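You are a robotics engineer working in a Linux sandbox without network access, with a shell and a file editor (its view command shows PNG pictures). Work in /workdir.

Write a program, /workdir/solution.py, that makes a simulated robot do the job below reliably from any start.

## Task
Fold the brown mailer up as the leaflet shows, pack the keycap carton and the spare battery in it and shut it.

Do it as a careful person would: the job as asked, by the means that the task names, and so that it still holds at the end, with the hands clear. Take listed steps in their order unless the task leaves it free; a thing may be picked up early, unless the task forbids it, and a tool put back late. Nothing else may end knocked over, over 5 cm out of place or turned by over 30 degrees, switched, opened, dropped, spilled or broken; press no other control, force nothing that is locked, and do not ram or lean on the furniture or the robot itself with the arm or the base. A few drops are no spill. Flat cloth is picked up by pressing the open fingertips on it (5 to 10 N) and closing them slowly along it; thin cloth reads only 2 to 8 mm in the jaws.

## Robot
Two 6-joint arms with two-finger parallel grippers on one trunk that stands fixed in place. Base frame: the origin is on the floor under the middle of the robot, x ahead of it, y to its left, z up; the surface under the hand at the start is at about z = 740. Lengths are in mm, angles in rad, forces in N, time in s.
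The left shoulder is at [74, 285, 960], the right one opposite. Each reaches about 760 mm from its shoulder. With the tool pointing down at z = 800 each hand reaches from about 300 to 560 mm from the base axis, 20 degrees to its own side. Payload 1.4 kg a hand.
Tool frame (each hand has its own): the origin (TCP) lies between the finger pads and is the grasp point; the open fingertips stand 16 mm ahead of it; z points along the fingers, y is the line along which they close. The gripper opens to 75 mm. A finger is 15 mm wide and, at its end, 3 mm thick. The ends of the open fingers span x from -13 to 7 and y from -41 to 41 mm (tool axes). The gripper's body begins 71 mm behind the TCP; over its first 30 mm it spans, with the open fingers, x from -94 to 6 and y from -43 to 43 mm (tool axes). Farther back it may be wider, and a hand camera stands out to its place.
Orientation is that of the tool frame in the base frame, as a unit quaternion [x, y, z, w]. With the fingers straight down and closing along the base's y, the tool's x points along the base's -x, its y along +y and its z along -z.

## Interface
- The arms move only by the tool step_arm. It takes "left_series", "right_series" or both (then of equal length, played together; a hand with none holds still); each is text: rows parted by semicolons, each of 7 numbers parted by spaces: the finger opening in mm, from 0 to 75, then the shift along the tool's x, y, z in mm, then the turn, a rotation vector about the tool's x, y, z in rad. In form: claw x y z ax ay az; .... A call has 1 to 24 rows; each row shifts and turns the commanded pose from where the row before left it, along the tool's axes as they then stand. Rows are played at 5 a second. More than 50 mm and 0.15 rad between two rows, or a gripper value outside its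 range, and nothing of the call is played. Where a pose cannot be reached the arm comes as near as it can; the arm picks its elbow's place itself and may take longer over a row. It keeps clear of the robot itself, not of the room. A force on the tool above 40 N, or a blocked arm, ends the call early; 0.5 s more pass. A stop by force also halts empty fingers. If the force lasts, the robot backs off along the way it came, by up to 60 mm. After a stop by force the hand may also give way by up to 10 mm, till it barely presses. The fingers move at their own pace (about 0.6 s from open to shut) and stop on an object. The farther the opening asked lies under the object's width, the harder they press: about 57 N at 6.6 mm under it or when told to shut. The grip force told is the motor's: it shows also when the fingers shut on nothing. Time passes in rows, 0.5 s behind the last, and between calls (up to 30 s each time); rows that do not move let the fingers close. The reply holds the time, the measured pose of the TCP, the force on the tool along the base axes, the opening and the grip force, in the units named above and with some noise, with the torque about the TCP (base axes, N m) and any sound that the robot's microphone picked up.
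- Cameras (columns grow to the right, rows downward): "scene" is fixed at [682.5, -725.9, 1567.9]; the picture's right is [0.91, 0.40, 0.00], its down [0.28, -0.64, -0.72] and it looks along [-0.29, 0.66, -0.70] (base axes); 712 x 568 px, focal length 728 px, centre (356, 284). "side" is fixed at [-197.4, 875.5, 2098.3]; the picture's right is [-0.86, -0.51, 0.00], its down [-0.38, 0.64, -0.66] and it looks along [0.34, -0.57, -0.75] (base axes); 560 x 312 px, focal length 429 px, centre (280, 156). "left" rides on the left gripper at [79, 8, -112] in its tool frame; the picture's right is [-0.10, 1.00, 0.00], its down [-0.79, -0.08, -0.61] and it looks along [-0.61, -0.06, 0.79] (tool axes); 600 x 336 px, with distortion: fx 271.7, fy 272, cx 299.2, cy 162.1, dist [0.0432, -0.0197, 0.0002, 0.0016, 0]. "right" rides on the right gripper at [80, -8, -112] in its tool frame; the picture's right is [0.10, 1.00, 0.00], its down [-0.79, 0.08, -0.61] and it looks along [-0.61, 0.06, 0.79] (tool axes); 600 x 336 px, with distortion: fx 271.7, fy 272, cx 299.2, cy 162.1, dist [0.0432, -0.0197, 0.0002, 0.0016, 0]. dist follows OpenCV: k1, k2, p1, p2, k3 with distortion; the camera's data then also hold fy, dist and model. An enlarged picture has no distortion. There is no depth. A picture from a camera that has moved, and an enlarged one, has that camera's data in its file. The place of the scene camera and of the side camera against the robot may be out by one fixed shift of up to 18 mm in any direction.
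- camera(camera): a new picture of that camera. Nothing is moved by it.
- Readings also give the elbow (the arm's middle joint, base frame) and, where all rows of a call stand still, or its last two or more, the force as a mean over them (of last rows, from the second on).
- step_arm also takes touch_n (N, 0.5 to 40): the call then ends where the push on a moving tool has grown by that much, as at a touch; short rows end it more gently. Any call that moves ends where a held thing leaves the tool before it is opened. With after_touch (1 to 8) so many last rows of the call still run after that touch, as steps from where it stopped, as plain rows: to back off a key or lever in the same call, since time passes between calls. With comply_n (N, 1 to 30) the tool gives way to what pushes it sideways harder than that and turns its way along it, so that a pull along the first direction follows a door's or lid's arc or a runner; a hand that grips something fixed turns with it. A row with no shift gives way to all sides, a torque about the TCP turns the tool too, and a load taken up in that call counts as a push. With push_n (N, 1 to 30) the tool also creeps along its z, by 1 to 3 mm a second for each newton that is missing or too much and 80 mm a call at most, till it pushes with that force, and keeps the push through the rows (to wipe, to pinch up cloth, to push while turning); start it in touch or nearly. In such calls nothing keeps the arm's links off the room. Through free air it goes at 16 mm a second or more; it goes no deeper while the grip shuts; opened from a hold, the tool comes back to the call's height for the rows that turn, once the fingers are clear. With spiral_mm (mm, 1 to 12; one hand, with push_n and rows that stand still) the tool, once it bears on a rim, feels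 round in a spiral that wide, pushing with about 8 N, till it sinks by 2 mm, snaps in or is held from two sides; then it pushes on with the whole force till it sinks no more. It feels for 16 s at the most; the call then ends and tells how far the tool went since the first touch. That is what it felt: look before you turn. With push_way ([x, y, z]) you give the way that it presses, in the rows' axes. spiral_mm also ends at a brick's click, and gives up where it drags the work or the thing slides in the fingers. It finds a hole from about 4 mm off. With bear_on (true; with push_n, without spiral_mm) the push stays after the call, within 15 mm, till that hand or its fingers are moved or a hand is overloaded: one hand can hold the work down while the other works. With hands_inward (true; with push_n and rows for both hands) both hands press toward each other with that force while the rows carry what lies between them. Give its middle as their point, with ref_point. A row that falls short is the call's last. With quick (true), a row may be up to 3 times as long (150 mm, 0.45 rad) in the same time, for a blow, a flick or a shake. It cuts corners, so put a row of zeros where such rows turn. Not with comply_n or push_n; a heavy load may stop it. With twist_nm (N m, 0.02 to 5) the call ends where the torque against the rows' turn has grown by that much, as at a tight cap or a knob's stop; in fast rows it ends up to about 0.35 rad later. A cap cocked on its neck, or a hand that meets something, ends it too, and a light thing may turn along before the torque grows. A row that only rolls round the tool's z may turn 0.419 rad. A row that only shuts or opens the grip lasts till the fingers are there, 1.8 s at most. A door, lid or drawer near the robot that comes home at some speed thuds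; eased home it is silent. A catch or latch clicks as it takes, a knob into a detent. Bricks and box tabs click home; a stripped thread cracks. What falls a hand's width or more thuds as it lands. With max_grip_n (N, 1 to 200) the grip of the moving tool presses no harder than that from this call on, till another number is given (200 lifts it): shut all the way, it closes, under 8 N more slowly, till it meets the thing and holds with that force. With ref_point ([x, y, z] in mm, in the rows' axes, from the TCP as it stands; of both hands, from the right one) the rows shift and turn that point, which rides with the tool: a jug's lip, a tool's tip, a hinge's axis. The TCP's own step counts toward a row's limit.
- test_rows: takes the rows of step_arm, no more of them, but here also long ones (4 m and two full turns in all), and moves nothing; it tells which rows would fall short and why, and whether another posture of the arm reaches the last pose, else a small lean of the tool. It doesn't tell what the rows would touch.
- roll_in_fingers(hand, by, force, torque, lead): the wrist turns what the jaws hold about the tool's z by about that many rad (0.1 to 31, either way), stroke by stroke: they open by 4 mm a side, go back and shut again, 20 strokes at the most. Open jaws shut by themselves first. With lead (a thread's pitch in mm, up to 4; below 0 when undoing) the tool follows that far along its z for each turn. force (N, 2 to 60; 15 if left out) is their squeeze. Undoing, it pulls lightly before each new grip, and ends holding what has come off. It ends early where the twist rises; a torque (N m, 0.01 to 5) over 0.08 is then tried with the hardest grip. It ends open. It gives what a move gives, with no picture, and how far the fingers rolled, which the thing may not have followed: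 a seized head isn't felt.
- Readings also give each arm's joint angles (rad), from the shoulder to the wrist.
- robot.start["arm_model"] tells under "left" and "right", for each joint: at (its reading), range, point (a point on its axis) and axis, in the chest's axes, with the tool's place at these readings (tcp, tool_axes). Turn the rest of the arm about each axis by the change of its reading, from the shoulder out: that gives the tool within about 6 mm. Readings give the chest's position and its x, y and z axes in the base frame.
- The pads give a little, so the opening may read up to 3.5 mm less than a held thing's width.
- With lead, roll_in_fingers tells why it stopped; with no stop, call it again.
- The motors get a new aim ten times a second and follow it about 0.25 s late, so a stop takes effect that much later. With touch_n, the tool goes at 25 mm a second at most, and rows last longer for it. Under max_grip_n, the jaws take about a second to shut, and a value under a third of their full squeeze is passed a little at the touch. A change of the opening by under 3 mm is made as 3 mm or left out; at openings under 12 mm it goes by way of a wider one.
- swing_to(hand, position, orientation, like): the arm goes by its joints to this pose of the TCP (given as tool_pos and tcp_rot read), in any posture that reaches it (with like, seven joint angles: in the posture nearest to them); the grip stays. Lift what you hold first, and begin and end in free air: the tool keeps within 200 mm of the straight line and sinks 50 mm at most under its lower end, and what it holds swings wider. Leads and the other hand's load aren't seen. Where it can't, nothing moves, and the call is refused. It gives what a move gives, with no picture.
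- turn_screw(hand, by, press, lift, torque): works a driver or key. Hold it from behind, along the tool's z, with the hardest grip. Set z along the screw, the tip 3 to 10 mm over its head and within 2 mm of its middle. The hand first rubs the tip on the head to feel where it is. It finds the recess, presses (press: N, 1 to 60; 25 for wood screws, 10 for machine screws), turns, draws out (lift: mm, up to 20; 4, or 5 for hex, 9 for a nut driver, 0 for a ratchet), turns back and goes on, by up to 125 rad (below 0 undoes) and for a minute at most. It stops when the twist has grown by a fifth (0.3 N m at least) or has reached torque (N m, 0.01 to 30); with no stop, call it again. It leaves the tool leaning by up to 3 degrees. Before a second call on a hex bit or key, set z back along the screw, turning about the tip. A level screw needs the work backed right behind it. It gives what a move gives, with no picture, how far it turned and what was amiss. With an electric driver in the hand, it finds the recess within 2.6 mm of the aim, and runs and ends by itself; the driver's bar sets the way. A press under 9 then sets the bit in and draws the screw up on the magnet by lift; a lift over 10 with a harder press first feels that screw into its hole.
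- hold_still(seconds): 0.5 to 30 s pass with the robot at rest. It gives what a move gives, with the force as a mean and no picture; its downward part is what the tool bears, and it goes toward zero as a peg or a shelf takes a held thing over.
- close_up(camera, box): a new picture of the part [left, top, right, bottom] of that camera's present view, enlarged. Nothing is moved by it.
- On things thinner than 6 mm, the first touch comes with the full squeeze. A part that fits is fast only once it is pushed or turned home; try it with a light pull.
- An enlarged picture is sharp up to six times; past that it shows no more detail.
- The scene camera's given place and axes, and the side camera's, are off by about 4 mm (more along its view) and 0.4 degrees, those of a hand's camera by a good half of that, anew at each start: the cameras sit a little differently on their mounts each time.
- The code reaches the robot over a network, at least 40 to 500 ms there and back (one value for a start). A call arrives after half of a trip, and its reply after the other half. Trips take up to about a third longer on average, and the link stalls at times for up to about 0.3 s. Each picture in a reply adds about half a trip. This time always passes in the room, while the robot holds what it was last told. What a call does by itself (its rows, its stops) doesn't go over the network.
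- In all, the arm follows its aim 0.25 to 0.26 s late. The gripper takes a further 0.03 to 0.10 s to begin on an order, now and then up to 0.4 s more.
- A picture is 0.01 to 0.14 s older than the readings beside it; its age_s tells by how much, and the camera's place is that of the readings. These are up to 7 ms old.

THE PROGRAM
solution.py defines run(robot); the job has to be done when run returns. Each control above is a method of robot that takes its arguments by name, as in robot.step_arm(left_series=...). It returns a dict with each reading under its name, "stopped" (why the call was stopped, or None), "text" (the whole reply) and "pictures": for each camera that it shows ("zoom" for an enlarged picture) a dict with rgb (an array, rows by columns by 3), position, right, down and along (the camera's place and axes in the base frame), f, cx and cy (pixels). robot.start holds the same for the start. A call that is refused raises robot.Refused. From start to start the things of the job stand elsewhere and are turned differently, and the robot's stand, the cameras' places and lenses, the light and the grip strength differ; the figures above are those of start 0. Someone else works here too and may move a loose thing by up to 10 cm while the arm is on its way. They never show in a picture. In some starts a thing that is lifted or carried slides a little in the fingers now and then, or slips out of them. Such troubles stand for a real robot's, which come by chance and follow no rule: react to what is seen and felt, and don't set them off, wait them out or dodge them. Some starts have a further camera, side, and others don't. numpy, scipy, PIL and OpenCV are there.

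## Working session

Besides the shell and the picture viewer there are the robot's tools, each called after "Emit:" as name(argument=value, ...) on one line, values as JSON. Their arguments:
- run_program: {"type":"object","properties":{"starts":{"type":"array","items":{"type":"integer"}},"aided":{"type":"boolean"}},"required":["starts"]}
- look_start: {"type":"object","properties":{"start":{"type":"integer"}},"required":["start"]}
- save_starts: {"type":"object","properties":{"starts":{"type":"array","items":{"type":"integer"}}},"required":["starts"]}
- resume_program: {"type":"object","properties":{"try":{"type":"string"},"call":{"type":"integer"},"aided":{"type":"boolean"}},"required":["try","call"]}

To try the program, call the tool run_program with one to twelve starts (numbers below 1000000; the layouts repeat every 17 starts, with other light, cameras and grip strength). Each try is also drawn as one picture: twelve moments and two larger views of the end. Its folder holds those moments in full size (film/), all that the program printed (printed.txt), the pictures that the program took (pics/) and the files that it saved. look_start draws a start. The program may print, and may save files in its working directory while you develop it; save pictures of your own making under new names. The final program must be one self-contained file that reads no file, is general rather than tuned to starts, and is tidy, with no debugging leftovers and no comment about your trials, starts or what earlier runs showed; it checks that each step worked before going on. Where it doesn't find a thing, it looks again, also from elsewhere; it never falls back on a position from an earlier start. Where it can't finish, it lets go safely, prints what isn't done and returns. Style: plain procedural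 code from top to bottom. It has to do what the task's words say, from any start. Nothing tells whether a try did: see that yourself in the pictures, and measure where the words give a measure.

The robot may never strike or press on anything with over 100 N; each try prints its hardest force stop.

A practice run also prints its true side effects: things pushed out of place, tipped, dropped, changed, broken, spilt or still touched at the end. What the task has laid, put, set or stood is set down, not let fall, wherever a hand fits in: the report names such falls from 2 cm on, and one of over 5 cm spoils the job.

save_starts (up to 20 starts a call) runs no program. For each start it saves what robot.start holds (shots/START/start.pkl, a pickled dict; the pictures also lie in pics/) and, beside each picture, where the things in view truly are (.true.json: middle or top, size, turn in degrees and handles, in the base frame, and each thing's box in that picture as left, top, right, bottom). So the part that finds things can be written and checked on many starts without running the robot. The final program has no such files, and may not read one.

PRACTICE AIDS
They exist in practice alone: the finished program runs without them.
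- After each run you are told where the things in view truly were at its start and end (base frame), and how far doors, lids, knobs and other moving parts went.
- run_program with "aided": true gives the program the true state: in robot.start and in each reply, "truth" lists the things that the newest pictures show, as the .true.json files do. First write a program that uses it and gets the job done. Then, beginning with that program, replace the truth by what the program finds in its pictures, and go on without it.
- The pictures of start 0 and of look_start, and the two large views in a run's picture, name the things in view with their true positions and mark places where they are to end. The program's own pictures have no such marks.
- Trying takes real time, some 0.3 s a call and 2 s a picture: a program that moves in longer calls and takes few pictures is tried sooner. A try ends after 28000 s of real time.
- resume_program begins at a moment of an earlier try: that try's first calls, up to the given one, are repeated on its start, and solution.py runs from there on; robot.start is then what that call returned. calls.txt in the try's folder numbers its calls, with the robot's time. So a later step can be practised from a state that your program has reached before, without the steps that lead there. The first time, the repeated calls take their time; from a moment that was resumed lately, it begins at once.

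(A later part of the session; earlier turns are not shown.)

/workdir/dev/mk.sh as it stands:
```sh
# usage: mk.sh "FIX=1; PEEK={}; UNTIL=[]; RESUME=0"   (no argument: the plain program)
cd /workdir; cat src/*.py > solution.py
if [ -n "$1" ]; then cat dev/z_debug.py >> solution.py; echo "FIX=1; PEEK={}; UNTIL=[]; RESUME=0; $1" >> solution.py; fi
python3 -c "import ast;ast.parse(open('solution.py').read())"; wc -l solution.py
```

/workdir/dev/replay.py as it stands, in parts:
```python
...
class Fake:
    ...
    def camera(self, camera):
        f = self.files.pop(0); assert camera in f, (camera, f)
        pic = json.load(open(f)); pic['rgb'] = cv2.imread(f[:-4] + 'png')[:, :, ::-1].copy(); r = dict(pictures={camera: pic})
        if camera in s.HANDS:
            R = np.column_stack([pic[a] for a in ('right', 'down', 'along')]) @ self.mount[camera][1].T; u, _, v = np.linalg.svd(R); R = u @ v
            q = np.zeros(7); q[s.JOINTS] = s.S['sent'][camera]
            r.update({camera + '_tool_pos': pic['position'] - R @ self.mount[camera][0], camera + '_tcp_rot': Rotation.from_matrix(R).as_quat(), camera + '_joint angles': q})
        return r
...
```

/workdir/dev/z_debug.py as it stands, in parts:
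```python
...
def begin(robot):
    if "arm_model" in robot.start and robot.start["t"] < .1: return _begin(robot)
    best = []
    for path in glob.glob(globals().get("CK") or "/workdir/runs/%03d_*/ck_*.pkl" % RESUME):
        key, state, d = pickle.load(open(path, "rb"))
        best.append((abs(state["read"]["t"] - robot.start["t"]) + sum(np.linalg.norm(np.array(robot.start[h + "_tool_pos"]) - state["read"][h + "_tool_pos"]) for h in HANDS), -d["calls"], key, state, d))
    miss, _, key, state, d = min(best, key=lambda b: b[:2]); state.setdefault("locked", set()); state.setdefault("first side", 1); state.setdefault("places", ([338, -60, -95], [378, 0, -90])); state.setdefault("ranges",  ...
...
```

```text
truly, parts that move: brown mailer right front ear turns from 90 (shut) to 0 (open) degrees: -0 at the start, -28 to 163.3 on the way, 89.5 at the end; brown mailer right back ear turns from 90 (shut) to 0 (open) degrees: 0 at the start, -28.2 to 161.3 on the way, 89.5 at the end; brown mailer right lid wing turns from 90 (shut) to 0 (open) degrees: 0 at the start, 0 to 156.6 on the way, 90.1 at the end; brown mailer right wall top turns from 90 (shut) to 0 (open) degrees: 0 at the start, -0.2 to 97.3 on the way, 87.9 at the end; brown mailer right outer wall turns from 90 (shut) to 0 (open) degrees: -0 at the start, -0.1 to 90.5 on the way, 89.5 at the end; brown mailer front wall turns from 90 (shut) to 0 (open) degrees: 0 at the start, -0.1 to 147.1 on the way, 89.4 at the end; brown mailer right inner wall turns from 90 (shut) to 0 (open) degrees: 0 at the start, 0 to 109.3 on the way, 91.4 at the end; brown mailer back wall turns from 90 (shut) to 0 (open) degrees: -0 at the start, -0.1 to 147.1 on the way, 91 at the end
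lock the side wall: stopped in row 1 (right hand): the force on the tool passed its limit at 40 N (the readings are from after the stop); the commanded pose is now the measured one
The mailer is folded, packed and shut.

start 55: the program ran to its end; ended at 727 s after 365 calls; force stops 0; side effects: none; picture: runs/131_start55/film.png
truly, at the start (base frame, mm): brown mailer middle [448.0, 54.0, 741.0], turned -148.0 degrees; keycap carton middle [401.0, -377.0, 748.0], turned 19.0 degrees; brown mailer inside top [451.0, 51.0, 743.0], turned -148.0 degrees; spare battery middle [323.0, 326.0, 749.0], turned -125.0 degrees; brown mailer right inner wall middle [291.0, -45.0, 741.0], turned to 0.0 degrees (shut 90.0, open 0.0); brown mailer right wall top middle [319.0, -28.0, 741.0], turned to 0.0 degrees (shut 90.0, open 0.0); brown mailer right back ear middle [401.0, -74.0, 741.0], turned to 0.0 degrees (shut 90.0, open 0.0); brown mailer front wall middle [404.0, 125.0, 741.0], turned to 0.0 degrees (shut 90.0, open 0.0); brown mailer right outer wall middle [348.0, -9.0, 741.0], turned to -0.0 degrees (shut 90.0, open 0.0); brown mailer right front ear middle [312.0, 66.0, 741.0], turned to -0.0 degrees (shut 90.0, open 0.0); brown mailer right lid wing middle [454.0, -141.0, 741.0], turned to 0.0 degrees (shut 90.0, open 0.0); brown mailer left front ear middle [496.0, 182.0, 741.0], turned to -0.0 degrees (shut 90.0, open 0.0); brown mailer back wall middle [494.0, -17.0, 741.0], turned to -0.0 degrees (shut 90.0, open 0.0); brown mailer lid middle [538.0, -88.0, 741.0], turned to -0.0 degrees (shut 90.0, open 0.0); brown mailer left outer wall middle [549.0, 118.0, 741.0], turned to -0.0 degrees (shut 90.0, open 0.0); brown mailer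 left wall top middle [578.0, 136.0, 741.0], turned to 0.0 degrees (shut 90.0, open 0.0)
truly, at the end (base frame, mm): brown mailer middle [374.0, 17.0, 741.0], turned -98.0 degrees; keycap carton middle [373.0, -7.0, 751.0], turned 81.0 degrees; spare battery middle [384.0, 71.0, 752.0], turned 173.0 degrees; brown mailer left wall top middle [386.0, 101.0, 803.0], turned to 89.5 degrees (shut 90.0, open 0.0); brown mailer right wall top middle [362.0, -67.0, 803.0], turned to 89.5 degrees (shut 90.0, open 0.0); brown mailer left lid wing middle [386.0, 93.0, 778.0], turned to 89.5 degrees (shut 90.0, open 0.0); brown mailer left outer wall middle [386.0, 105.0, 772.0], turned to 89.5 degrees (shut 90.0, open 0.0); brown mailer right lid wing middle [364.0, -59.0, 778.0], turned to 90.4 degrees (shut 90.0, open 0.0); brown mailer left inner wall middle [385.0, 98.0, 773.0], turned to 89.9 degrees (shut 90.0, open 0.0); brown mailer right outer wall middle [361.0, -71.0, 772.0], turned to 89.5 degrees (shut 90.0, open 0.0); brown mailer right inner wall middle [362.0, -64.0, 773.0], turned to 89.8 degrees (shut 90.0, open 0.0); brown mailer right front ear middle [332.0, -63.0, 771.0], turned to 89.5 degrees (shut 90.0, open 0.0); brown mailer right back ear middle [391.0, -71.0, 770.0], turned to 89.5 degrees (shut 90.0, open 0.0); brown mailer left back ear middle [415.0, 97.0, 770.0], turned to 89.5 degrees (shut 90.0, open 0.0); brown mailer lid middle [374.0, 17.0, 800.0], turned to 91.5 degrees (shut 90.0, open 0.0); brown mailer front wall middle [320.0, 25.0, 772.0], turned to 89.4 degrees (shut 90.0, open 0.0)
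truly, parts that move: brown mailer right inner wall turns from 90 (shut) to 0 (open) degrees: 0 at the start, 0 to 111.4 on the way, 89.8 at the end; brown mailer right wall top turns from 90 (shut) to 0 (open) degrees: 0 at the start, -0.3 to 96.2 on the way, 89.5 at the end; brown mailer right back ear turns from 90 (shut) to 0 (open) degrees: 0 at the start, -27.9 to 159.4 on the way, 89.5 at the end; brown mailer front wall turns from 90 (shut) to 0 (open) degrees: 0 at the start, 0 to 144.1 on the way, 89.4 at the end; brown mailer right outer wall turns from 90 (shut) to 0 (open) degrees: -0 at the start, -0.2 to 90.6 on the way, 89.5 at the end; brown mailer right front ear turns from 90 (shut) to 0 (open) degrees: -0 at the start, -21.5 to 163.2 on the way, 89.5 at the end; brown mailer right lid wing turns from 90 (shut) to 0 (open) degrees: 0 at the start, -0.1 to 160 on the way, 90.4 at the end; brown mailer left front ear turns from 90 (shut) to 0 (open) degrees: -0 at the start, -21.5 to 160.9 on the way, 89.5 at the end
The mailer is folded, packed and shut.
```

```bash
cd /workdir && ls runs/131_start45 runs/131_start45/film; ls runs/131_start45/pics | tail -12; grep -c . runs/131_start45/calls.txt
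```

```text
runs/131_start45:
calls.txt
film
film.png
pics
printed.txt
solution.py

runs/131_start45/film:
00_0s.png
01_19s.png
02_68s.png
03_94s.png
04_142s.png
05_182s.png
06_260s.png
07_327s.png
08_457s.png
09_567s.png
10_744s.png
11_792s.png
390_left.json
390_left.png
393_left.json
393_left.png
395_left.json
395_left.png
411_left.json
411_left.png
412_right.json
412_right.png
413_zoom.json
413_zoom.png
365
```

View /workdir/runs/131_start48/film.png

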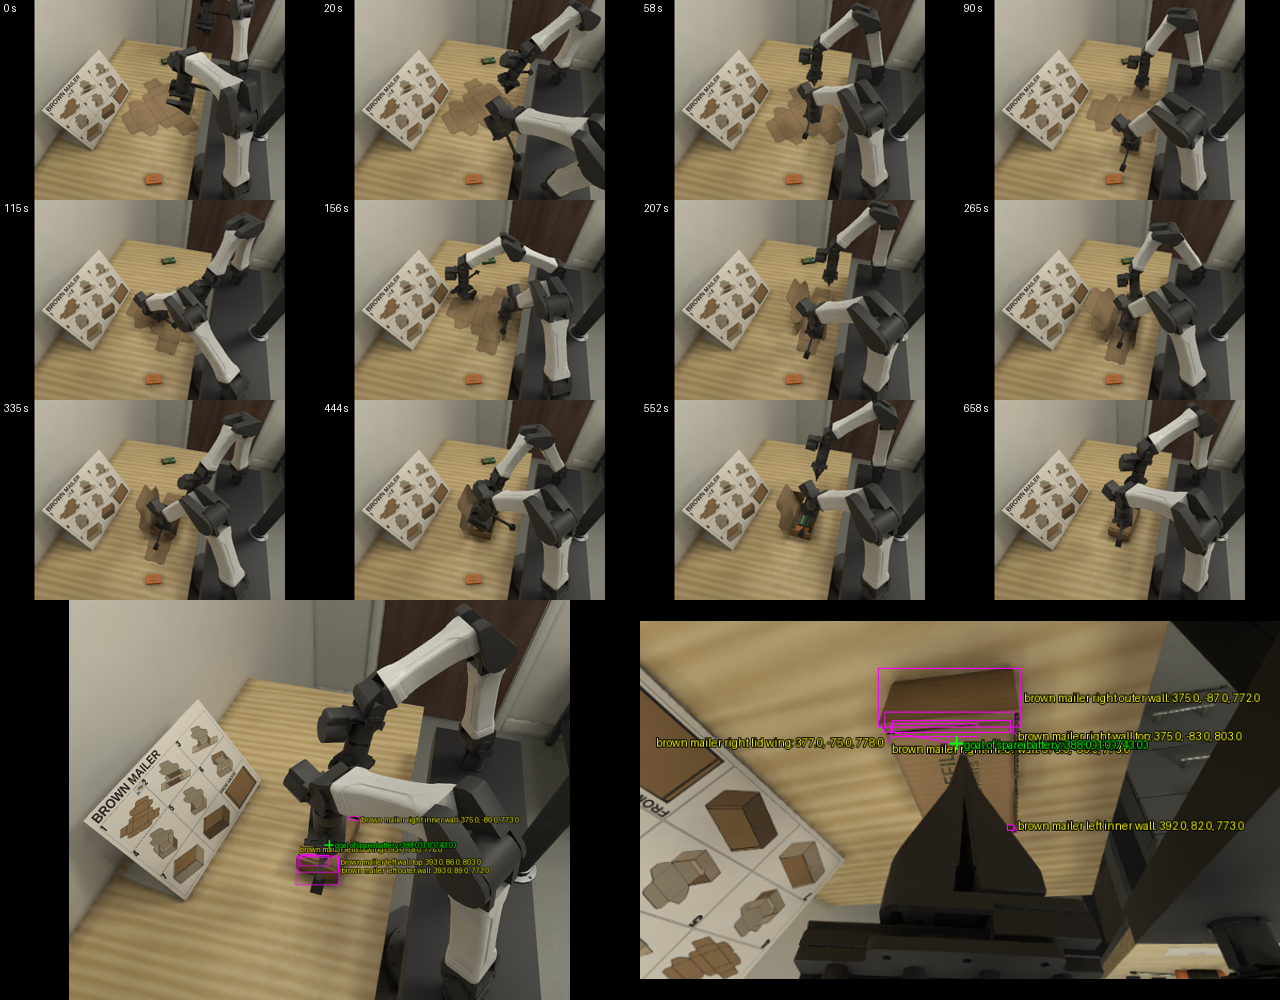

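```bash
cd /workdir && cat > dev/sheet.py <<'E'
import sys,glob,cv2,numpy as np
rows=[]
for d in sorted(glob.glob('/workdir/runs/%03d_*'%int(sys.argv[1])),key=lambda d:int(d.split('start')[-1])):
    Z=sorted(glob.glob(d+'/pics/*_zoom.png'),key=lambda f:int(f.split('/')[-1].split('_')[0]))
    L=sorted(glob.glob(d+'/pics/*_left.png'),key=lambda f:int(f.split('/')[-1].split('_')[0]))
    n=int(Z[-2].split('/')[-1].split('_')[0])
    near=min(L,key=lambda f:abs(int(f.split('/')[-1].split('_')[0])-n))
    a=cv2.imread(near)[0:230,150:450]; b=cv2.imread(Z[-1]); h,w=b.shape[:2]; b=b[int(h*.2):int(h*.85),int(w*.15):int(w*.85)]
    t=np.hstack([cv2.resize(a,(220,170)),cv2.resize(b,(200,170))]); cv2.putText(t,d.split('start')[-1],(3,16),0,.6,(255,255,255),2); rows.append(t)
while len(rows)%3: rows.append(rows[0]*0)
cv2.imwrite('/tmp/sheet.png',np.vstack([np.hstack(rows[i:i+3]) for i in range(0,len(rows),3)]))
E
python3 dev/sheet.py 131
```

```text
(no output)
```

View /tmp/sheet.png

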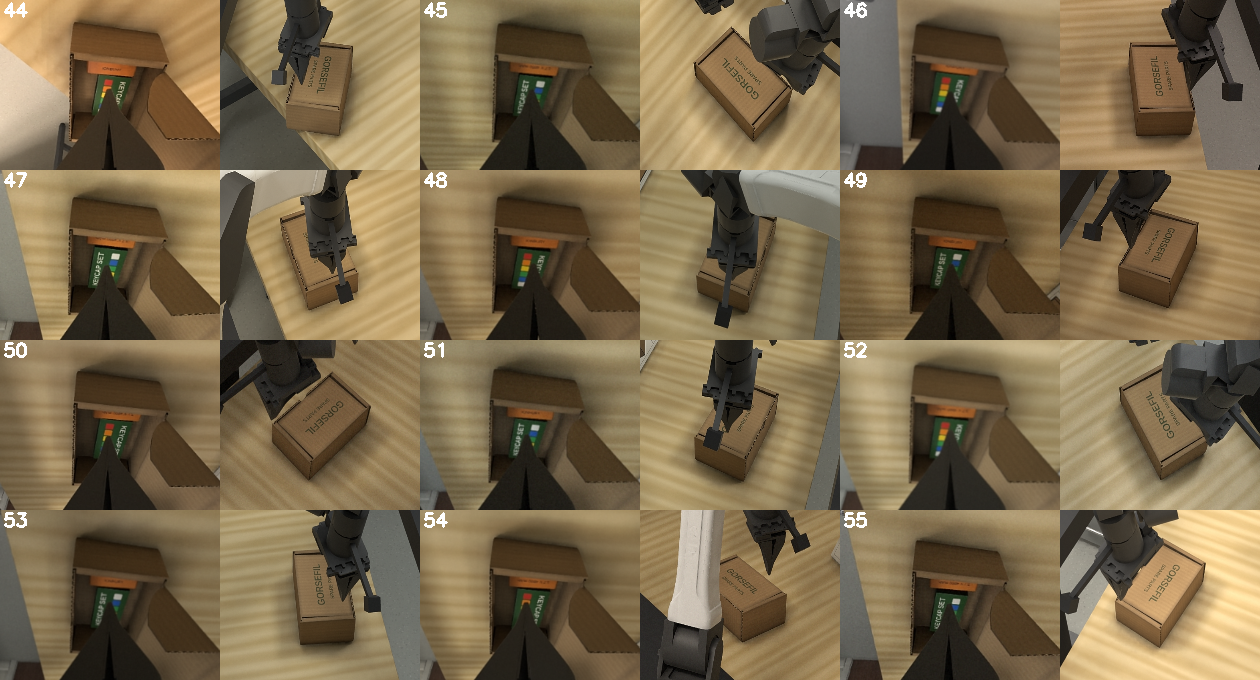

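```bash
cd /workdir && bash dev/mk.sh 'FIX=0; PEEK=dict(lock_side_wall=("work",)); UNTIL=["battery pack"]'
```

```text
1982 solution.py
```

Emit:
run_program(starts=[48], aided=true)

```text
start 48: the program ran to its end; ended at 480 s after 255 calls; force stops 0; side effects: none; picture: runs/132_start48/film.png
truly, at the start (base frame, mm): brown mailer middle [399.0, -141.0, 741.0], turned -43.0 degrees; keycap carton middle [491.0, -503.0, 748.0], turned -152.0 degrees; brown mailer inside top [402.0, -138.0, 743.0], turned -43.0 degrees; spare battery middle [358.0, 290.0, 749.0], turned 21.0 degrees; brown mailer left inner wall middle [262.0, -15.0, 741.0], turned to 0.0 degrees (shut 90.0, open 0.0); brown mailer left wall top middle [287.0, -37.0, 741.0], turned to 0.0 degrees (shut 90.0, open 0.0); brown mailer left outer wall middle [312.0, -60.0, 741.0], turned to -0.0 degrees (shut 90.0, open 0.0); brown mailer left back ear middle [375.0, -6.0, 741.0], turned to 0.0 degrees (shut 90.0, open 0.0); brown mailer left front ear middle [263.0, -128.0, 741.0], turned to -0.0 degrees (shut 90.0, open 0.0); brown mailer left lid wing middle [440.0, 50.0, 741.0], turned to 0.0 degrees (shut 90.0, open 0.0); brown mailer back wall middle [457.0, -78.0, 741.0], turned to -0.0 degrees (shut 90.0, open 0.0); brown mailer front wall middle [342.0, -203.0, 741.0], turned to 0.0 degrees (shut 90.0, open 0.0); brown mailer lid middle [513.0, -17.0, 741.0], turned to -0.0 degrees (shut 90.0, open 0.0); brown mailer tuck flap middle [566.0, 41.0, 741.0], turned to -0.0 degrees (shut 90.0, open 0.0); brown mailer right back ear middle [536.0, -153.0, 741.0], turned to 0.0 degrees (shut 90.0, open 0.0); brown mailer right outer wall middle [487.0, -221.0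, 741.0], turned to -0.0 degrees (shut 90.0, open 0.0)
truly, at the end (base frame, mm): brown mailer middle [381.0, -4.0, 741.0], turned -90.0 degrees; keycap carton middle [491.0, -503.0, 748.0], turned -152.0 degrees; brown mailer inside top [385.0, -4.0, 743.0], turned -90.0 degrees; spare battery middle [358.0, 290.0, 749.0], turned 21.0 degrees; brown mailer right wall top middle [380.0, -89.0, 803.0], turned to 89.7 degrees (shut 90.0, open 0.0); brown mailer left wall top middle [382.0, 81.0, 803.0], turned to 90.4 degrees (shut 90.0, open 0.0); brown mailer right lid wing middle [452.0, -104.0, 853.0], turned to 0.9 degrees (shut 90.0, open 0.0); brown mailer left lid wing middle [454.0, 95.0, 852.0], turned to 0.1 degrees (shut 90.0, open 0.0); brown mailer right outer wall middle [380.0, -92.0, 772.0], turned to 89.5 degrees (shut 90.0, open 0.0); brown mailer right front ear middle [350.0, -89.0, 771.0], turned to 89.5 degrees (shut 90.0, open 0.0); brown mailer left outer wall middle [382.0, 85.0, 772.0], turned to 89.5 degrees (shut 90.0, open 0.0); brown mailer right inner wall middle [381.0, -85.0, 773.0], turned to 89.6 degrees (shut 90.0, open 0.0); brown mailer left front ear middle [351.0, 81.0, 771.0], turned to 89.5 degrees (shut 90.0, open 0.0); brown mailer left inner wall middle [382.0, 77.0, 772.0], turned to 88.9 degrees (shut 90.0, open 0.0); brown mailer right back ear middle [411.0, -89.0, 771.0], turned to 89.5 degrees (shut 90.0, open 0.0); brown mailer left back ear middle [413.0, 81.0, 771.0], turned to 89.5 degrees (shut 90.0, open 0.0)
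truly, parts that move: brown mailer left inner wall turns from 90 (shut) to 0 (open) degrees: 0 at the start, 0 to 108 on the way, 88.9 at the end; brown mailer left wall top turns from 90 (shut) to 0 (open) degrees: 0 at the start, -0.3 to 98.9 on the way, 90.4 at the end; brown mailer left outer wall turns from 90 (shut) to 0 (open) degrees: -0 at the start, -0.1 to 90.5 on the way, 89.5 at the end; brown mailer left back ear turns from 90 (shut) to 0 (open) degrees: 0 at the start, -24.6 to 162 on the way, 89.5 at the end; brown mailer left front ear turns from 90 (shut) to 0 (open) degrees: -0 at the start, -27.4 to 162.9 on the way, 89.5 at the end; brown mailer left lid wing turns from 90 (shut) to 0 (open) degrees: 0 at the start, 0 to 0.1 on the way, 0.1 at the end; brown mailer back wall turns from 90 (shut) to 0 (open) degrees: -0 at the start, -0 to 145.3 on the way, 89.3 at the end; brown mailer front wall turns from 90 (shut) to 0 (open) degrees: 0 at the start, 0 to 146.2 on the way, 89.3 at the end
```

```bash
cd /workdir && cp dev/final_candidate.py solution.py; sed -n '/side wall R/,$p' runs/132_start48/log.txt | grep -E "==|peek|heard|stopped" | sed -E 's/ +/ /g; s/box \[[^F]*F/F/' | cut -c1-200
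```

```text
== achieve lock the side wall R #170 t339
 #191 stopped in row 8 (right hand): the held thing left the tool; the commanded pose is now the measured one
 peek16 #194 lock_side_wall:1306 o/t/i 89.9 91.4 69.6 89.6 90.1 87.4 84.3 grip 1.0 F -3 -0 24 / 2 -3 2 | H -26 0 7 (2 0 -18) W 78 -31 63 (-1.1 3.2 -1.1) g28 lag 1 -9 -6
 #195 stopped in row 4 (right hand): the held thing left the tool; the commanded pose is now the measured one
 peek17 #197 lock_side_wall:1309 o/t/i 89.5 71.2 103.0 89.4 89.5 87.2 83.4 grip 1.8 F -2 1 20 / -1 0 -5 | H -26 1 7 (2 0 -17) W 82 -33 64 (0.5 -1.1 2.4) g15 lag 0 -1 -3
 peek18 #199 lock_side_wall:1310 o/t/i 90.0 68.8 111.2 89.5 89.5 86.6 83.3 grip 51.0 F -3 0 23 / -4 4 0 | H -26 1 7 (2 0 -17) W 85 -33 64 (1.1 -2.2 3.6) g8 lag 0 -1 -3
 peek19 #201 lock_side_wall:1311 o/t/i 89.8 73.3 106.8 89.5 89.5 86.6 83.3 grip 5.5 F -1 1 22 / -1 -0 7 | H -26 1 7 (2 0 -17) W 84 -31 64 (0.6 0.0 -3.4) g9 lag -1 -0 -0
 #202 heard: click, click
 peek20 #203 lock_side_wall:1316 o/t/i 89.7 80.4 100.0 89.5 89.5 86.6 86.1 grip 5.5 F -1 -0 21 / -3 2 15 | H -26 1 7 (2 0 -17) W 82 -29 64 (1.6 -1.0 -9.2) g9 lag -3 2 0
 peek21 #205 lock_side_wall:1318 o/t/i 89.5 91.0 89.3 89.5 89.5 87.9 87.8 grip 0.0 F -1 1 21 / -1 3 20 | H -26 1 7 (2 0 -17) W 81 -31 64 (2.0 0.5 -14.1) g21 lag -4 0 0
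 peek22 #207 lock_side_wall:1319 o/t/i 89.5 90.0 89.3 89.5 89.5 88.0 87.8 grip 0.1 F 2 0 23 / 1 -1 -2 | H -26 0 7 (0 -0 -17) W 85 -0 90 (0.2 -0.0 0.1) g32 lag -0 -0 0
== achieve lock the side wall L #214 t418
 peek26 #233 lock_side_wall:1306 o/t/i 90.1 98.5 60.8 90.5 90.3 88.1 88.0 grip 6.9 F -1 -1 20 / 1 -3 5 | H -26 1 8 (2 1 -19) W 77 -29 65 (-0.8 2.5 0.3) g28 lag 0 -7 -4
 peek27 #235 lock_side_wall:1309 o/t/i 89.7 71.7 101.4 90.5 90.3 88.1 88.0 grip 4.6 F -1 -1 20 / -2 2 0 | H -26 1 8 (2 1 -19) W 81 -30 66 (0.5 -0.3 0.8) g15 lag -1 -1 -1
 peek28 #237 lock_side_wall:1310 o/t/i 90.0 72.2 108.0 89.5 89.5 87.5 87.7 grip 51.1 F -1 -1 20 / -3 2 0 | H -26 1 8 (2 1 -19) W 84 -30 66 (0.2 0.1 0.6) g8 lag -1 -1 -1
 peek29 #239 lock_side_wall:1311 o/t/i 89.8 73.8 106.4 89.5 89.5 87.6 87.7 grip 7.2 F -1 -1 20 / -2 0 6 | H -26 1 8 (2 1 -19) W 84 -29 66 (0.1 1.7 -5.9) g9 lag -1 -0 2
 #240 heard: click, click
 peek30 #241 lock_side_wall:1316 o/t/i 89.8 82.1 98.3 89.5 89.5 89.2 89.1 grip 5.0 F -0 -1 20 / -3 1 15 | H -26 1 8 (2 1 -19) W 81 -26 65 (1.2 0.2 -10.4) g9 lag -4 3 1
 peek31 #243 lock_side_wall:1318 o/t/i 89.6 91.3 88.9 89.5 89.5 89.3 89.2 grip 0.1 F -0 -0 19 / -1 1 23 | H -26 1 8 (2 1 -19) W 81 -28 65 (1.6 1.2 -14.0) g22 lag -4 1 1
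 peek32 #245 lock_side_wall:1319 o/t/i 89.5 90.4 88.9 89.5 89.5 89.3 89.3 grip 0.0 F -0 -0 21 / 0 -1 -3 | H -26 -1 7 (1 1 -18) W 87 2 88 (0.4 -1.1 2.3) g32 lag 2 2 -2
 peek34 #255 end F -0 2 1 / 2 -3 -1 | H -113 -21 144 (0 -0 0) W 113 -17 145 (-0.0 -0.0 -0.3) g8 lag -1 1 1
```

```bash
cd /workdir && awk '$2>335 && $2<470 {printf "%s:%d:%s ", $1,$2,substr($4,1,3)}' runs/131_start48/calls.txt; head -3 runs/131_start48/calls.txt
```

```text
161:338:ste 162:339:ste 163:342:ste 164:343:ste 165:345:ste 166:347:ste 167:349:ste 168:351:ste 169:355:ste 170:355:cam 171:357:ste 172:359:ste 173:362:ste 174:365:ste 175:368:ste 176:368:cam 177:371:ste 178:373:ste 179:375:ste 180:377:ste 181:378:ste 182:380:ste 183:382:ste 184:385:ste 185:388:ste 186:390:ste 187:392:ste 188:393:swi 189:393:swi 190:394:cam 191:394:cam 192:394:clo 193:398:ste 194:399:ste 195:403:ste 196:404:ste 197:405:ste 198:407:ste 199:409:ste 200:411:ste 201:415:ste 202:415:cam 203:417:ste 204:419:ste 205:422:ste 206:425:ste 207:428:ste 208:428:cam 209:431:ste 210:433:ste 211:434:ste 212:436:ste 213:438:ste 214:441:ste 215:444:ste 216:446:ste 217:448:ste 218:448:cam 219:448:cam 220:448:clo 221:450:ste 222:454:ste 223:454:cam 224:456:ste 225:457:ste 226:458:ste 227:459:ste 228:461:ste 229:463:ste 230:464:ste 231:466:ste 232:469:ste 233:469:cam 234:469:cam 235:469:clo 1 3.4 s step_arm
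2 3.5 s camera
3 3.6 s camera
```

```bash
cd /workdir && cat > solution.py <<'E'
def run(robot):
    with open("log.txt","a") as f:
        s=robot.start
        f.write("%s\n"%{k:s.get(k) for k in ("t","heard","stopped","left_tool_pos","left_contact_force","left_grip_width","left_gripper_force")})
        T={}
        for c in ("left","right"):
            for t in robot.camera(camera=c).get("truth",[]): T[t["name"]]=t
        f.write(" ".join("%s=%.1f"%(n[13:],t["now"]) for n,t in T.items() if "now" in t and ("wall" in n))+" %s\n"%T["brown mailer"]["centre"])
E
```

```text
(no output)
```

Emit:
resume_program(try="131_start48", call=214, aided=true)

```text
start 48: the program ran to its end; ended at 441 s after 2 calls; force stops 0; side effects: spares box is still touched; spares box front is still touched; spares box left side is still touched; spares box left roll is still touched; picture: runs/133_start48/film.png
truly, at the start (base frame, mm): brown mailer middle [399.0, -141.0, 741.0], turned -43.0 degrees; keycap carton middle [491.0, -503.0, 748.0], turned -152.0 degrees; brown mailer inside top [402.0, -138.0, 743.0], turned -43.0 degrees; spare battery middle [358.0, 290.0, 749.0], turned 21.0 degrees; brown mailer left inner wall middle [262.0, -15.0, 741.0], turned to 0.0 degrees (shut 90.0, open 0.0); brown mailer left wall top middle [287.0, -37.0, 741.0], turned to 0.0 degrees (shut 90.0, open 0.0); brown mailer left outer wall middle [312.0, -60.0, 741.0], turned to -0.0 degrees (shut 90.0, open 0.0); brown mailer left back ear middle [375.0, -6.0, 741.0], turned to 0.0 degrees (shut 90.0, open 0.0); brown mailer left front ear middle [263.0, -128.0, 741.0], turned to -0.0 degrees (shut 90.0, open 0.0); brown mailer left lid wing middle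 [440.0, 50.0, 741.0], turned to 0.0 degrees (shut 90.0, open 0.0); brown mailer back wall middle [457.0, -78.0, 741.0], turned to -0.0 degrees (shut 90.0, open 0.0); brown mailer front wall middle [342.0, -203.0, 741.0], turned to 0.0 degrees (shut 90.0, open 0.0); brown mailer lid middle [513.0, -17.0, 741.0], turned to -0.0 degrees (shut 90.0, open 0.0); brown mailer tuck flap middle [566.0, 41.0, 741.0], turned to -0.0 degrees (shut 90.0, open 0.0); brown mailer right back ear middle [536.0, -153.0, 741.0], turned to 0.0 degrees (shut 90.0, open 0.0); brown mailer right outer wall middle [487.0, -221.0, 741.0], turned to -0.0 degrees (shut 90.0, open 0.0)
truly, at the end (base frame, mm): brown mailer middle [384.0, -5.0, 741.0], turned -92.0 degrees; keycap carton middle [491.0, -503.0, 748.0], turned -152.0 degrees; brown mailer inside top [388.0, -5.0, 743.0], turned -92.0 degrees; spare battery middle [358.0, 290.0, 749.0], turned 21.0 degrees; brown mailer left outer wall middle [387.0, 84.0, 772.0], turned to 89.6 degrees (shut 90.0, open 0.0); brown mailer left inner wall middle [387.0, 76.0, 773.0], turned to 96.8 degrees (shut 90.0, open 0.0); brown mailer left front ear middle [356.0, 81.0, 771.0], turned to 89.5 degrees (shut 90.0, open 0.0); brown mailer left back ear middle [417.0, 79.0, 771.0], turned to 89.5 degrees (shut 90.0, open 0.0); brown mailer left wall top middle [387.0, 80.0, 803.0], turned to 82.5 degrees (shut 90.0, open 0.0); brown mailer right inner wall middle [382.0, -86.0, 773.0], turned to 91.5 degrees (shut 90.0, open 0.0); brown mailer right outer wall middle [382.0, -93.0, 772.0], turned to 89.5 degrees (shut 90.0, open 0.0); brown mailer right front ear middle [351.0, -89.0, 771.0], turned to 89.5 degrees (shut 90.0, open 0.0);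 brown mailer right back ear middle [412.0, -91.0, 771.0], turned to 89.5 degrees (shut 90.0, open 0.0); brown mailer right wall top middle [382.0, -90.0, 803.0], turned to 87.9 degrees (shut 90.0, open 0.0); brown mailer front wall middle [330.0, -3.0, 772.0], turned to 88.5 degrees (shut 90.0, open 0.0); brown mailer back wall middle [439.0, -7.0, 772.0], turned to 89.1 degrees (shut 90.0, open 0.0)
truly, parts that move: brown mailer left inner wall turns from 90 (shut) to 0 (open) degrees: 0 at the start, 0 to 111.1 on the way, 96.8 at the end; brown mailer left wall top turns from 90 (shut) to 0 (open) degrees: 0 at the start, -0.3 to 99 on the way, 82.5 at the end; brown mailer left outer wall turns from 90 (shut) to 0 (open) degrees: -0 at the start, -0.1 to 90.4 on the way, 89.6 at the end; brown mailer left back ear turns from 90 (shut) to 0 (open) degrees: 0 at the start, -28 to 152.9 on the way, 89.5 at the end; brown mailer left front ear turns from 90 (shut) to 0 (open) degrees: -0 at the start, -25.1 to 163 on the way, 89.5 at the end; brown mailer left lid wing turns from 90 (shut) to 0 (open) degrees: 0 at the start, 0 to 0.1 on the way, 0.1 at the end; brown mailer back wall turns from 90 (shut) to 0 (open) degrees: -0 at the start, -0 to 147.1 on the way, 89.1 at the end; brown mailer front wall turns from 90 (shut) to 0 (open) degrees: 0 at the start, 0 to 145.4 on the way, 88.5 at the end
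```

```bash
cd /workdir && cp dev/final_candidate.py solution.py; cat runs/133_start48/log.txt
```

```text
{'t': 441.1, 'heard': None, 'stopped': None, 'left_tool_pos': [373.7, 83.0, 754.8], 'left_contact_force': [1.8, -0.3, 20.2], 'left_grip_width': 22.3, 'left_gripper_force': 0.0}
left outer wall=89.6 left inner wall=96.8 left wall top=82.5 right inner wall=91.5 right outer wall=89.5 right wall top=87.9 front wall=88.5 back wall=89.1 [384.0, -5.0, 741.0]
```

```bash
cd /workdir && cp dev/final_candidate.py solution.py && md5sum solution.py
```

```text
e13e7506a0a6ad8d5f2bb69ecf44c277  solution.py
```

Emit:
run_program(starts=[56,57,58,59,60,61,62,63,64,65,66,67])

```text
start 56: the program ran to its end; ended at 874 s after 413 calls; force stops 0; side effects: none; picture: runs/134_start56/film.png
truly, at the start (base frame, mm): brown mailer middle [495.0, 5.0, 741.0], turned 118.0 degrees; keycap carton middle [457.0, -424.0, 748.0], turned -98.0 degrees; brown mailer inside top [491.0, 3.0, 743.0], turned 118.0 degrees; spare battery middle [529.0, 231.0, 749.0], turned -106.0 degrees; test card middle [130.0, 590.0, 850.0], turned 3.0 degrees; brown mailer tuck flap middle [277.0, -111.0, 741.0], turned to -0.0 degrees (shut 90.0, open 0.0); brown mailer left lid wing middle [394.0, -162.0, 741.0], turned to 0.0 degrees (shut 90.0, open 0.0); brown mailer lid middle [347.0, -74.0, 741.0], turned to -0.0 degrees (shut 90.0, open 0.0); brown mailer right lid wing middle [300.0, 14.0, 741.0], turned to 0.0 degrees (shut 90.0, open 0.0); brown mailer left back ear middle [473.0, -130.0, 741.0], turned to 0.0 degrees (shut 90.0, open 0.0); brown mailer back wall middle [420.0, -35.0, 741.0], turned to -0.0 degrees (shut 90.0, open 0.0); brown mailer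 right back ear middle [370.0, 62.0, 741.0], turned to 0.0 degrees (shut 90.0, open 0.0); brown mailer left outer wall middle [551.0, -100.0, 741.0], turned to -0.0 degrees (shut 90.0, open 0.0); brown mailer left wall top middle [567.0, -129.0, 741.0], turned to 0.0 degrees (shut 90.0, open 0.0); brown mailer left inner wall middle [583.0, -159.0, 741.0], turned to 0.0 degrees (shut 90.0, open 0.0); brown mailer right inner wall middle [407.0, 169.0, 741.0], turned to 0.0 degrees (shut 90.0, open 0.0)
truly, at the end (base frame, mm): brown mailer middle [384.0, -8.0, 741.0], turned -91.0 degrees; keycap carton middle [387.0, -26.0, 751.0], turned 89.0 degrees; brown mailer inside top [388.0, -8.0, 743.0], turned -91.0 degrees; spare battery middle [382.0, 43.0, 752.0], turned -179.0 degrees; brown mailer right wall top middle [383.0, -93.0, 803.0], turned to 89.5 degrees (shut 90.0, open 0.0); brown mailer left wall top middle [385.0, 78.0, 802.0], turned to 90.7 degrees (shut 90.0, open 0.0); brown mailer right lid wing middle [384.0, -85.0, 778.0], turned to 90.2 degrees (shut 90.0, open 0.0); brown mailer left lid wing middle [386.0, 69.0, 778.0], turned to 89.9 degrees (shut 90.0, open 0.0); brown mailer right outer wall middle [383.0, -96.0, 772.0], turned to 89.5 degrees (shut 90.0, open 0.0); brown mailer left outer wall middle [385.0, 81.0, 772.0], turned to 89.5 degrees (shut 90.0, open 0.0); brown mailer right inner wall middle [383.0, -89.0, 773.0], turned to 89.9 degrees (shut 90.0, open 0.0); brown mailer left front ear middle [354.0, 78.0, 771.0], turned to 89.5 degrees (shut 90.0, open 0.0); brown mailer left inner wall middle [385.0, 74.0, 772.0], turned to 88.7 degrees (shut 90.0, open 0.0); brown mailer right front ear middle [352.0, -92.0, 771.0],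 turned to 89.5 degrees (shut 90.0, open 0.0); brown mailer right back ear middle [412.0, -93.0, 770.0], turned to 89.5 degrees (shut 90.0, open 0.0); brown mailer left back ear middle [414.0, 77.0, 770.0], turned to 89.5 degrees (shut 90.0, open 0.0)
truly, parts that move: brown mailer tuck flap turns from 90 (shut) to 0 (open) degrees: -0 at the start, -1.2 to 127.2 on the way, 88.1 at the end; brown mailer left lid wing turns from 90 (shut) to 0 (open) degrees: 0 at the start, -0.1 to 156.4 on the way, 89.9 at the end; brown mailer lid turns from 90 (shut) to 0 (open) degrees: -0 at the start, -42.2 to 91.5 on the way, 91.5 at the end; brown mailer right lid wing turns from 90 (shut) to 0 (open) degrees: 0 at the start, 0 to 157.1 on the way, 90.2 at the end; brown mailer left back ear turns from 90 (shut) to 0 (open) degrees: 0 at the start, -26.8 to 154.4 on the way, 89.5 at the end; brown mailer back wall turns from 90 (shut) to 0 (open) degrees: -0 at the start, -0.2 to 146.1 on the way, 91.1 at the end; brown mailer right back ear turns from 90 (shut) to 0 (open) degrees: 0 at the start, -26.8 to 156.6 on the way, 89.5 at the end; brown mailer left outer wall turns from 90 (shut) to 0 (open) degrees: -0 at the start, -0.1 to 90.4 on the way, 89.5 at the end
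The mailer is folded, packed and shut.

start 57: the program ran to its end; ended at 660 s after 371 calls; force stops 0; side effects: none; picture: runs/134_start57/film.png
truly, at the start (base frame, mm): brown mailer middle [442.0, -81.0, 741.0], turned -104.0 degrees; keycap carton middle [518.0, -314.0, 748.0], turned -151.0 degrees; brown mailer inside top [446.0, -82.0, 743.0], turned -104.0 degrees; spare battery middle [382.0, 221.0, 749.0], turned -62.0 degrees; brown mailer left front ear middle [388.0, 45.0, 741.0], turned to -0.0 degrees (shut 90.0, open 0.0); brown mailer front wall middle [360.0, -60.0, 741.0], turned to 0.0 degrees (shut 90.0, open 0.0); brown mailer left outer wall middle [471.0, 35.0, 741.0], turned to -0.0 degrees (shut 90.0, open 0.0); brown mailer left wall top middle [479.0, 68.0, 741.0], turned to 0.0 degrees (shut 90.0, open 0.0); brown mailer left inner wall middle [487.0, 100.0, 741.0], turned to 0.0 degrees (shut 90.0, open 0.0); brown mailer right front ear middle [335.0, -166.0, 741.0], turned to -0.0 degrees (shut 90.0, open 0.0); brown mailer left back ear middle [549.0, 5.0, 741.0], turned to 0.0 degrees (shut 90.0, open 0.0); brown mailer right outer wall middle [413.0, -196.0, 741.0], turned to -0.0 degrees (shut 90.0, open 0.0); brown mailer back wall middle [524.0, -101.0, 741.0], turned to -0.0 degrees (shut 90.0, open 0.0); brown mailer right wall top middle [405.0, -229.0, 741.0], turned to 0.0 degrees (shut 90.0, open 0.0); brown mailer right inner wall middle [397.0, -261.0, 741.0], turned to 0.0 degrees (shut 90.0, open 0.0); brown mailer right back ear middle [496.0, -206.0, 741.0], turned to 0.0 degrees (shut 90.0, open 0.0)
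truly, at the end (base frame, mm): brown mailer middle [379.0, -3.0, 741.0], turned -95.0 degrees; keycap carton middle [381.0, -22.0, 751.0], turned -96.0 degrees; brown mailer inside top [383.0, -3.0, 743.0], turned -95.0 degrees; spare battery middle [386.0, 48.0, 752.0], turned -2.0 degrees; brown mailer right wall top middle [372.0, -88.0, 803.0], turned to 90.1 degrees (shut 90.0, open 0.0); brown mailer left wall top middle [386.0, 82.0, 803.0], turned to 90.3 degrees (shut 90.0, open 0.0); brown mailer right lid wing middle [374.0, -80.0, 778.0], turned to 90.4 degrees (shut 90.0, open 0.0); brown mailer left lid wing middle [386.0, 74.0, 778.0], turned to 89.3 degrees (shut 90.0, open 0.0); brown mailer right outer wall middle [372.0, -91.0, 772.0], turned to 89.5 degrees (shut 90.0, open 0.0); brown mailer left front ear middle [356.0, 85.0, 771.0], turned to 89.5 degrees (shut 90.0, open 0.0); brown mailer left outer wall middle [386.0, 85.0, 772.0], turned to 89.5 degrees (shut 90.0, open 0.0); brown mailer right front ear middle [342.0, -85.0, 771.0], turned to 89.5 degrees (shut 90.0, open 0.0); brown mailer right inner wall middle [372.0, -84.0, 773.0], turned to 89.3 degrees (shut 90.0, open 0.0); brown mailer left inner wall middle [386.0, 78.0, 772.0], turned to 89.0 degrees (shut 90.0, open 0.0); brown mailer right back ear middle [402.0, -90.0, 770.0], turned to 89.5 degrees (shut 90.0, open 0.0); brown mailer left back ear middle [416.0, 80.0, 770.0], turned to 89.5 degrees (shut 90.0, open 0.0)
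truly, parts that move: brown mailer left front ear turns from 90 (shut) to 0 (open) degrees: -0 at the start, -25.8 to 162.4 on the way, 89.5 at the end; brown mailer front wall turns from 90 (shut) to 0 (open) degrees: 0 at the start, 0 to 145.7 on the way, 89.4 at the end; brown mailer left outer wall turns from 90 (shut) to 0 (open) degrees: -0 at the start, -0 to 90.4 on the way, 89.5 at the end; brown mailer left wall top turns from 90 (shut) to 0 (open) degrees: 0 at the start, -0.3 to 99.1 on the way, 90.3 at the end; brown mailer left inner wall turns from 90 (shut) to 0 (open) degrees: 0 at the start, 0 to 109 on the way, 89 at the end; brown mailer right front ear turns from 90 (shut) to 0 (open) degrees: -0 at the start, -25.8 to 165.2 on the way, 89.5 at the end; brown mailer left back ear turns from 90 (shut) to 0 (open) degrees: 0 at the start, -27.9 to 156.7 on the way, 89.5 at the end; brown mailer right outer wall turns from 90 (shut) to 0 (open) degrees: -0 at the start, -0.1 to 90.4 on the way, 89.5 at the end
The mailer is folded, packed and shut.

start 58: the program ran to its end; ended at 722 s after 400 calls; force stops 0; side effects: none; picture: runs/134_start58/film.png
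truly, at the start (base frame, mm): brown mailer middle [460.0, 38.0, 741.0], turned -42.0 degrees; keycap carton middle [408.0, -300.0, 748.0], turned -119.0 degrees; brown mailer inside top [462.0, 41.0, 743.0], turned -42.0 degrees; spare battery middle [399.0, 402.0, 749.0], turned 17.0 degrees; brown mailer front wall middle [403.0, -24.0, 741.0], turned to 0.0 degrees (shut 90.0, open 0.0); brown mailer left front ear middle [323.0, 50.0, 741.0], turned to -0.0 degrees (shut 90.0, open 0.0); brown mailer right front ear middle [484.0, -97.0, 741.0], turned to -0.0 degrees (shut 90.0, open 0.0); brown mailer left inner wall middle [322.0, 163.0, 741.0], turned to 0.0 degrees (shut 90.0, open 0.0); brown mailer left wall top middle [347.0, 141.0, 741.0], turned to 0.0 degrees (shut 90.0, open 0.0); brown mailer left outer wall middle [372.0, 118.0, 741.0], turned to -0.0 degrees (shut 90.0, open 0.0); brown mailer left back ear middle [435.0, 172.0, 741.0], turned to 0.0 degrees (shut 90.0, open 0.0); brown mailer right outer wall middle [548.0, -42.0, 741.0], turned to -0.0 degrees (shut 90.0, open 0.0); brown mailer right wall top middle [573.0, -65.0, 741.0], turned to 0.0 degrees (shut 90.0, open 0.0); brown mailer back wall middle [517.0, 100.0, 741.0], turned to -0.0 degrees (shut 90.0, open 0.0); brown mailer right inner wall middle [597.0, -87.0, 741.0], turned to 0.0 degrees (shut 90.0, open 0.0); brown mailer left lid wing middle [499.0, 229.0, 741.0], turned to 0.0 degrees (shut 90.0, open 0.0)
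truly, at the end (base frame, mm): brown mailer middle [375.0, 2.0, 741.0], turned -92.0 degrees; keycap carton middle [379.0, -17.0, 751.0], turned -93.0 degrees; brown mailer inside top [379.0, 2.0, 743.0], turned -92.0 degrees; spare battery middle [381.0, 53.0, 752.0], turned -2.0 degrees; brown mailer right wall top middle [371.0, -83.0, 803.0], turned to 89.4 degrees (shut 90.0, open 0.0); brown mailer left wall top middle [379.0, 88.0, 803.0], turned to 90.2 degrees (shut 90.0, open 0.0); brown mailer right lid wing middle [373.0, -74.0, 778.0], turned to 90.3 degrees (shut 90.0, open 0.0); brown mailer left lid wing middle [380.0, 79.0, 778.0], turned to 90.0 degrees (shut 90.0, open 0.0); brown mailer right outer wall middle [371.0, -86.0, 772.0], turned to 89.5 degrees (shut 90.0, open 0.0); brown mailer left front ear middle [348.0, 89.0, 771.0], turned to 89.5 degrees (shut 90.0, open 0.0); brown mailer right front ear middle [341.0, -81.0, 771.0], turned to 89.5 degrees (shut 90.0, open 0.0); brown mailer left outer wall middle [379.0, 91.0, 772.0], turned to 89.5 degrees (shut 90.0, open 0.0); brown mailer right inner wall middle [372.0, -79.0, 773.0], turned to 89.9 degrees (shut 90.0, open 0.0); brown mailer left inner wall middle [379.0, 84.0, 773.0], turned to 89.1 degrees (shut 90.0, open 0.0); brown mailer right back ear middle [401.0, -84.0, 770.0], turned to 89.5 degrees (shut 90.0, open 0.0); brown mailer left back ear middle [409.0, 86.0, 770.0], turned to 89.5 degrees (shut 90.0, open 0.0)
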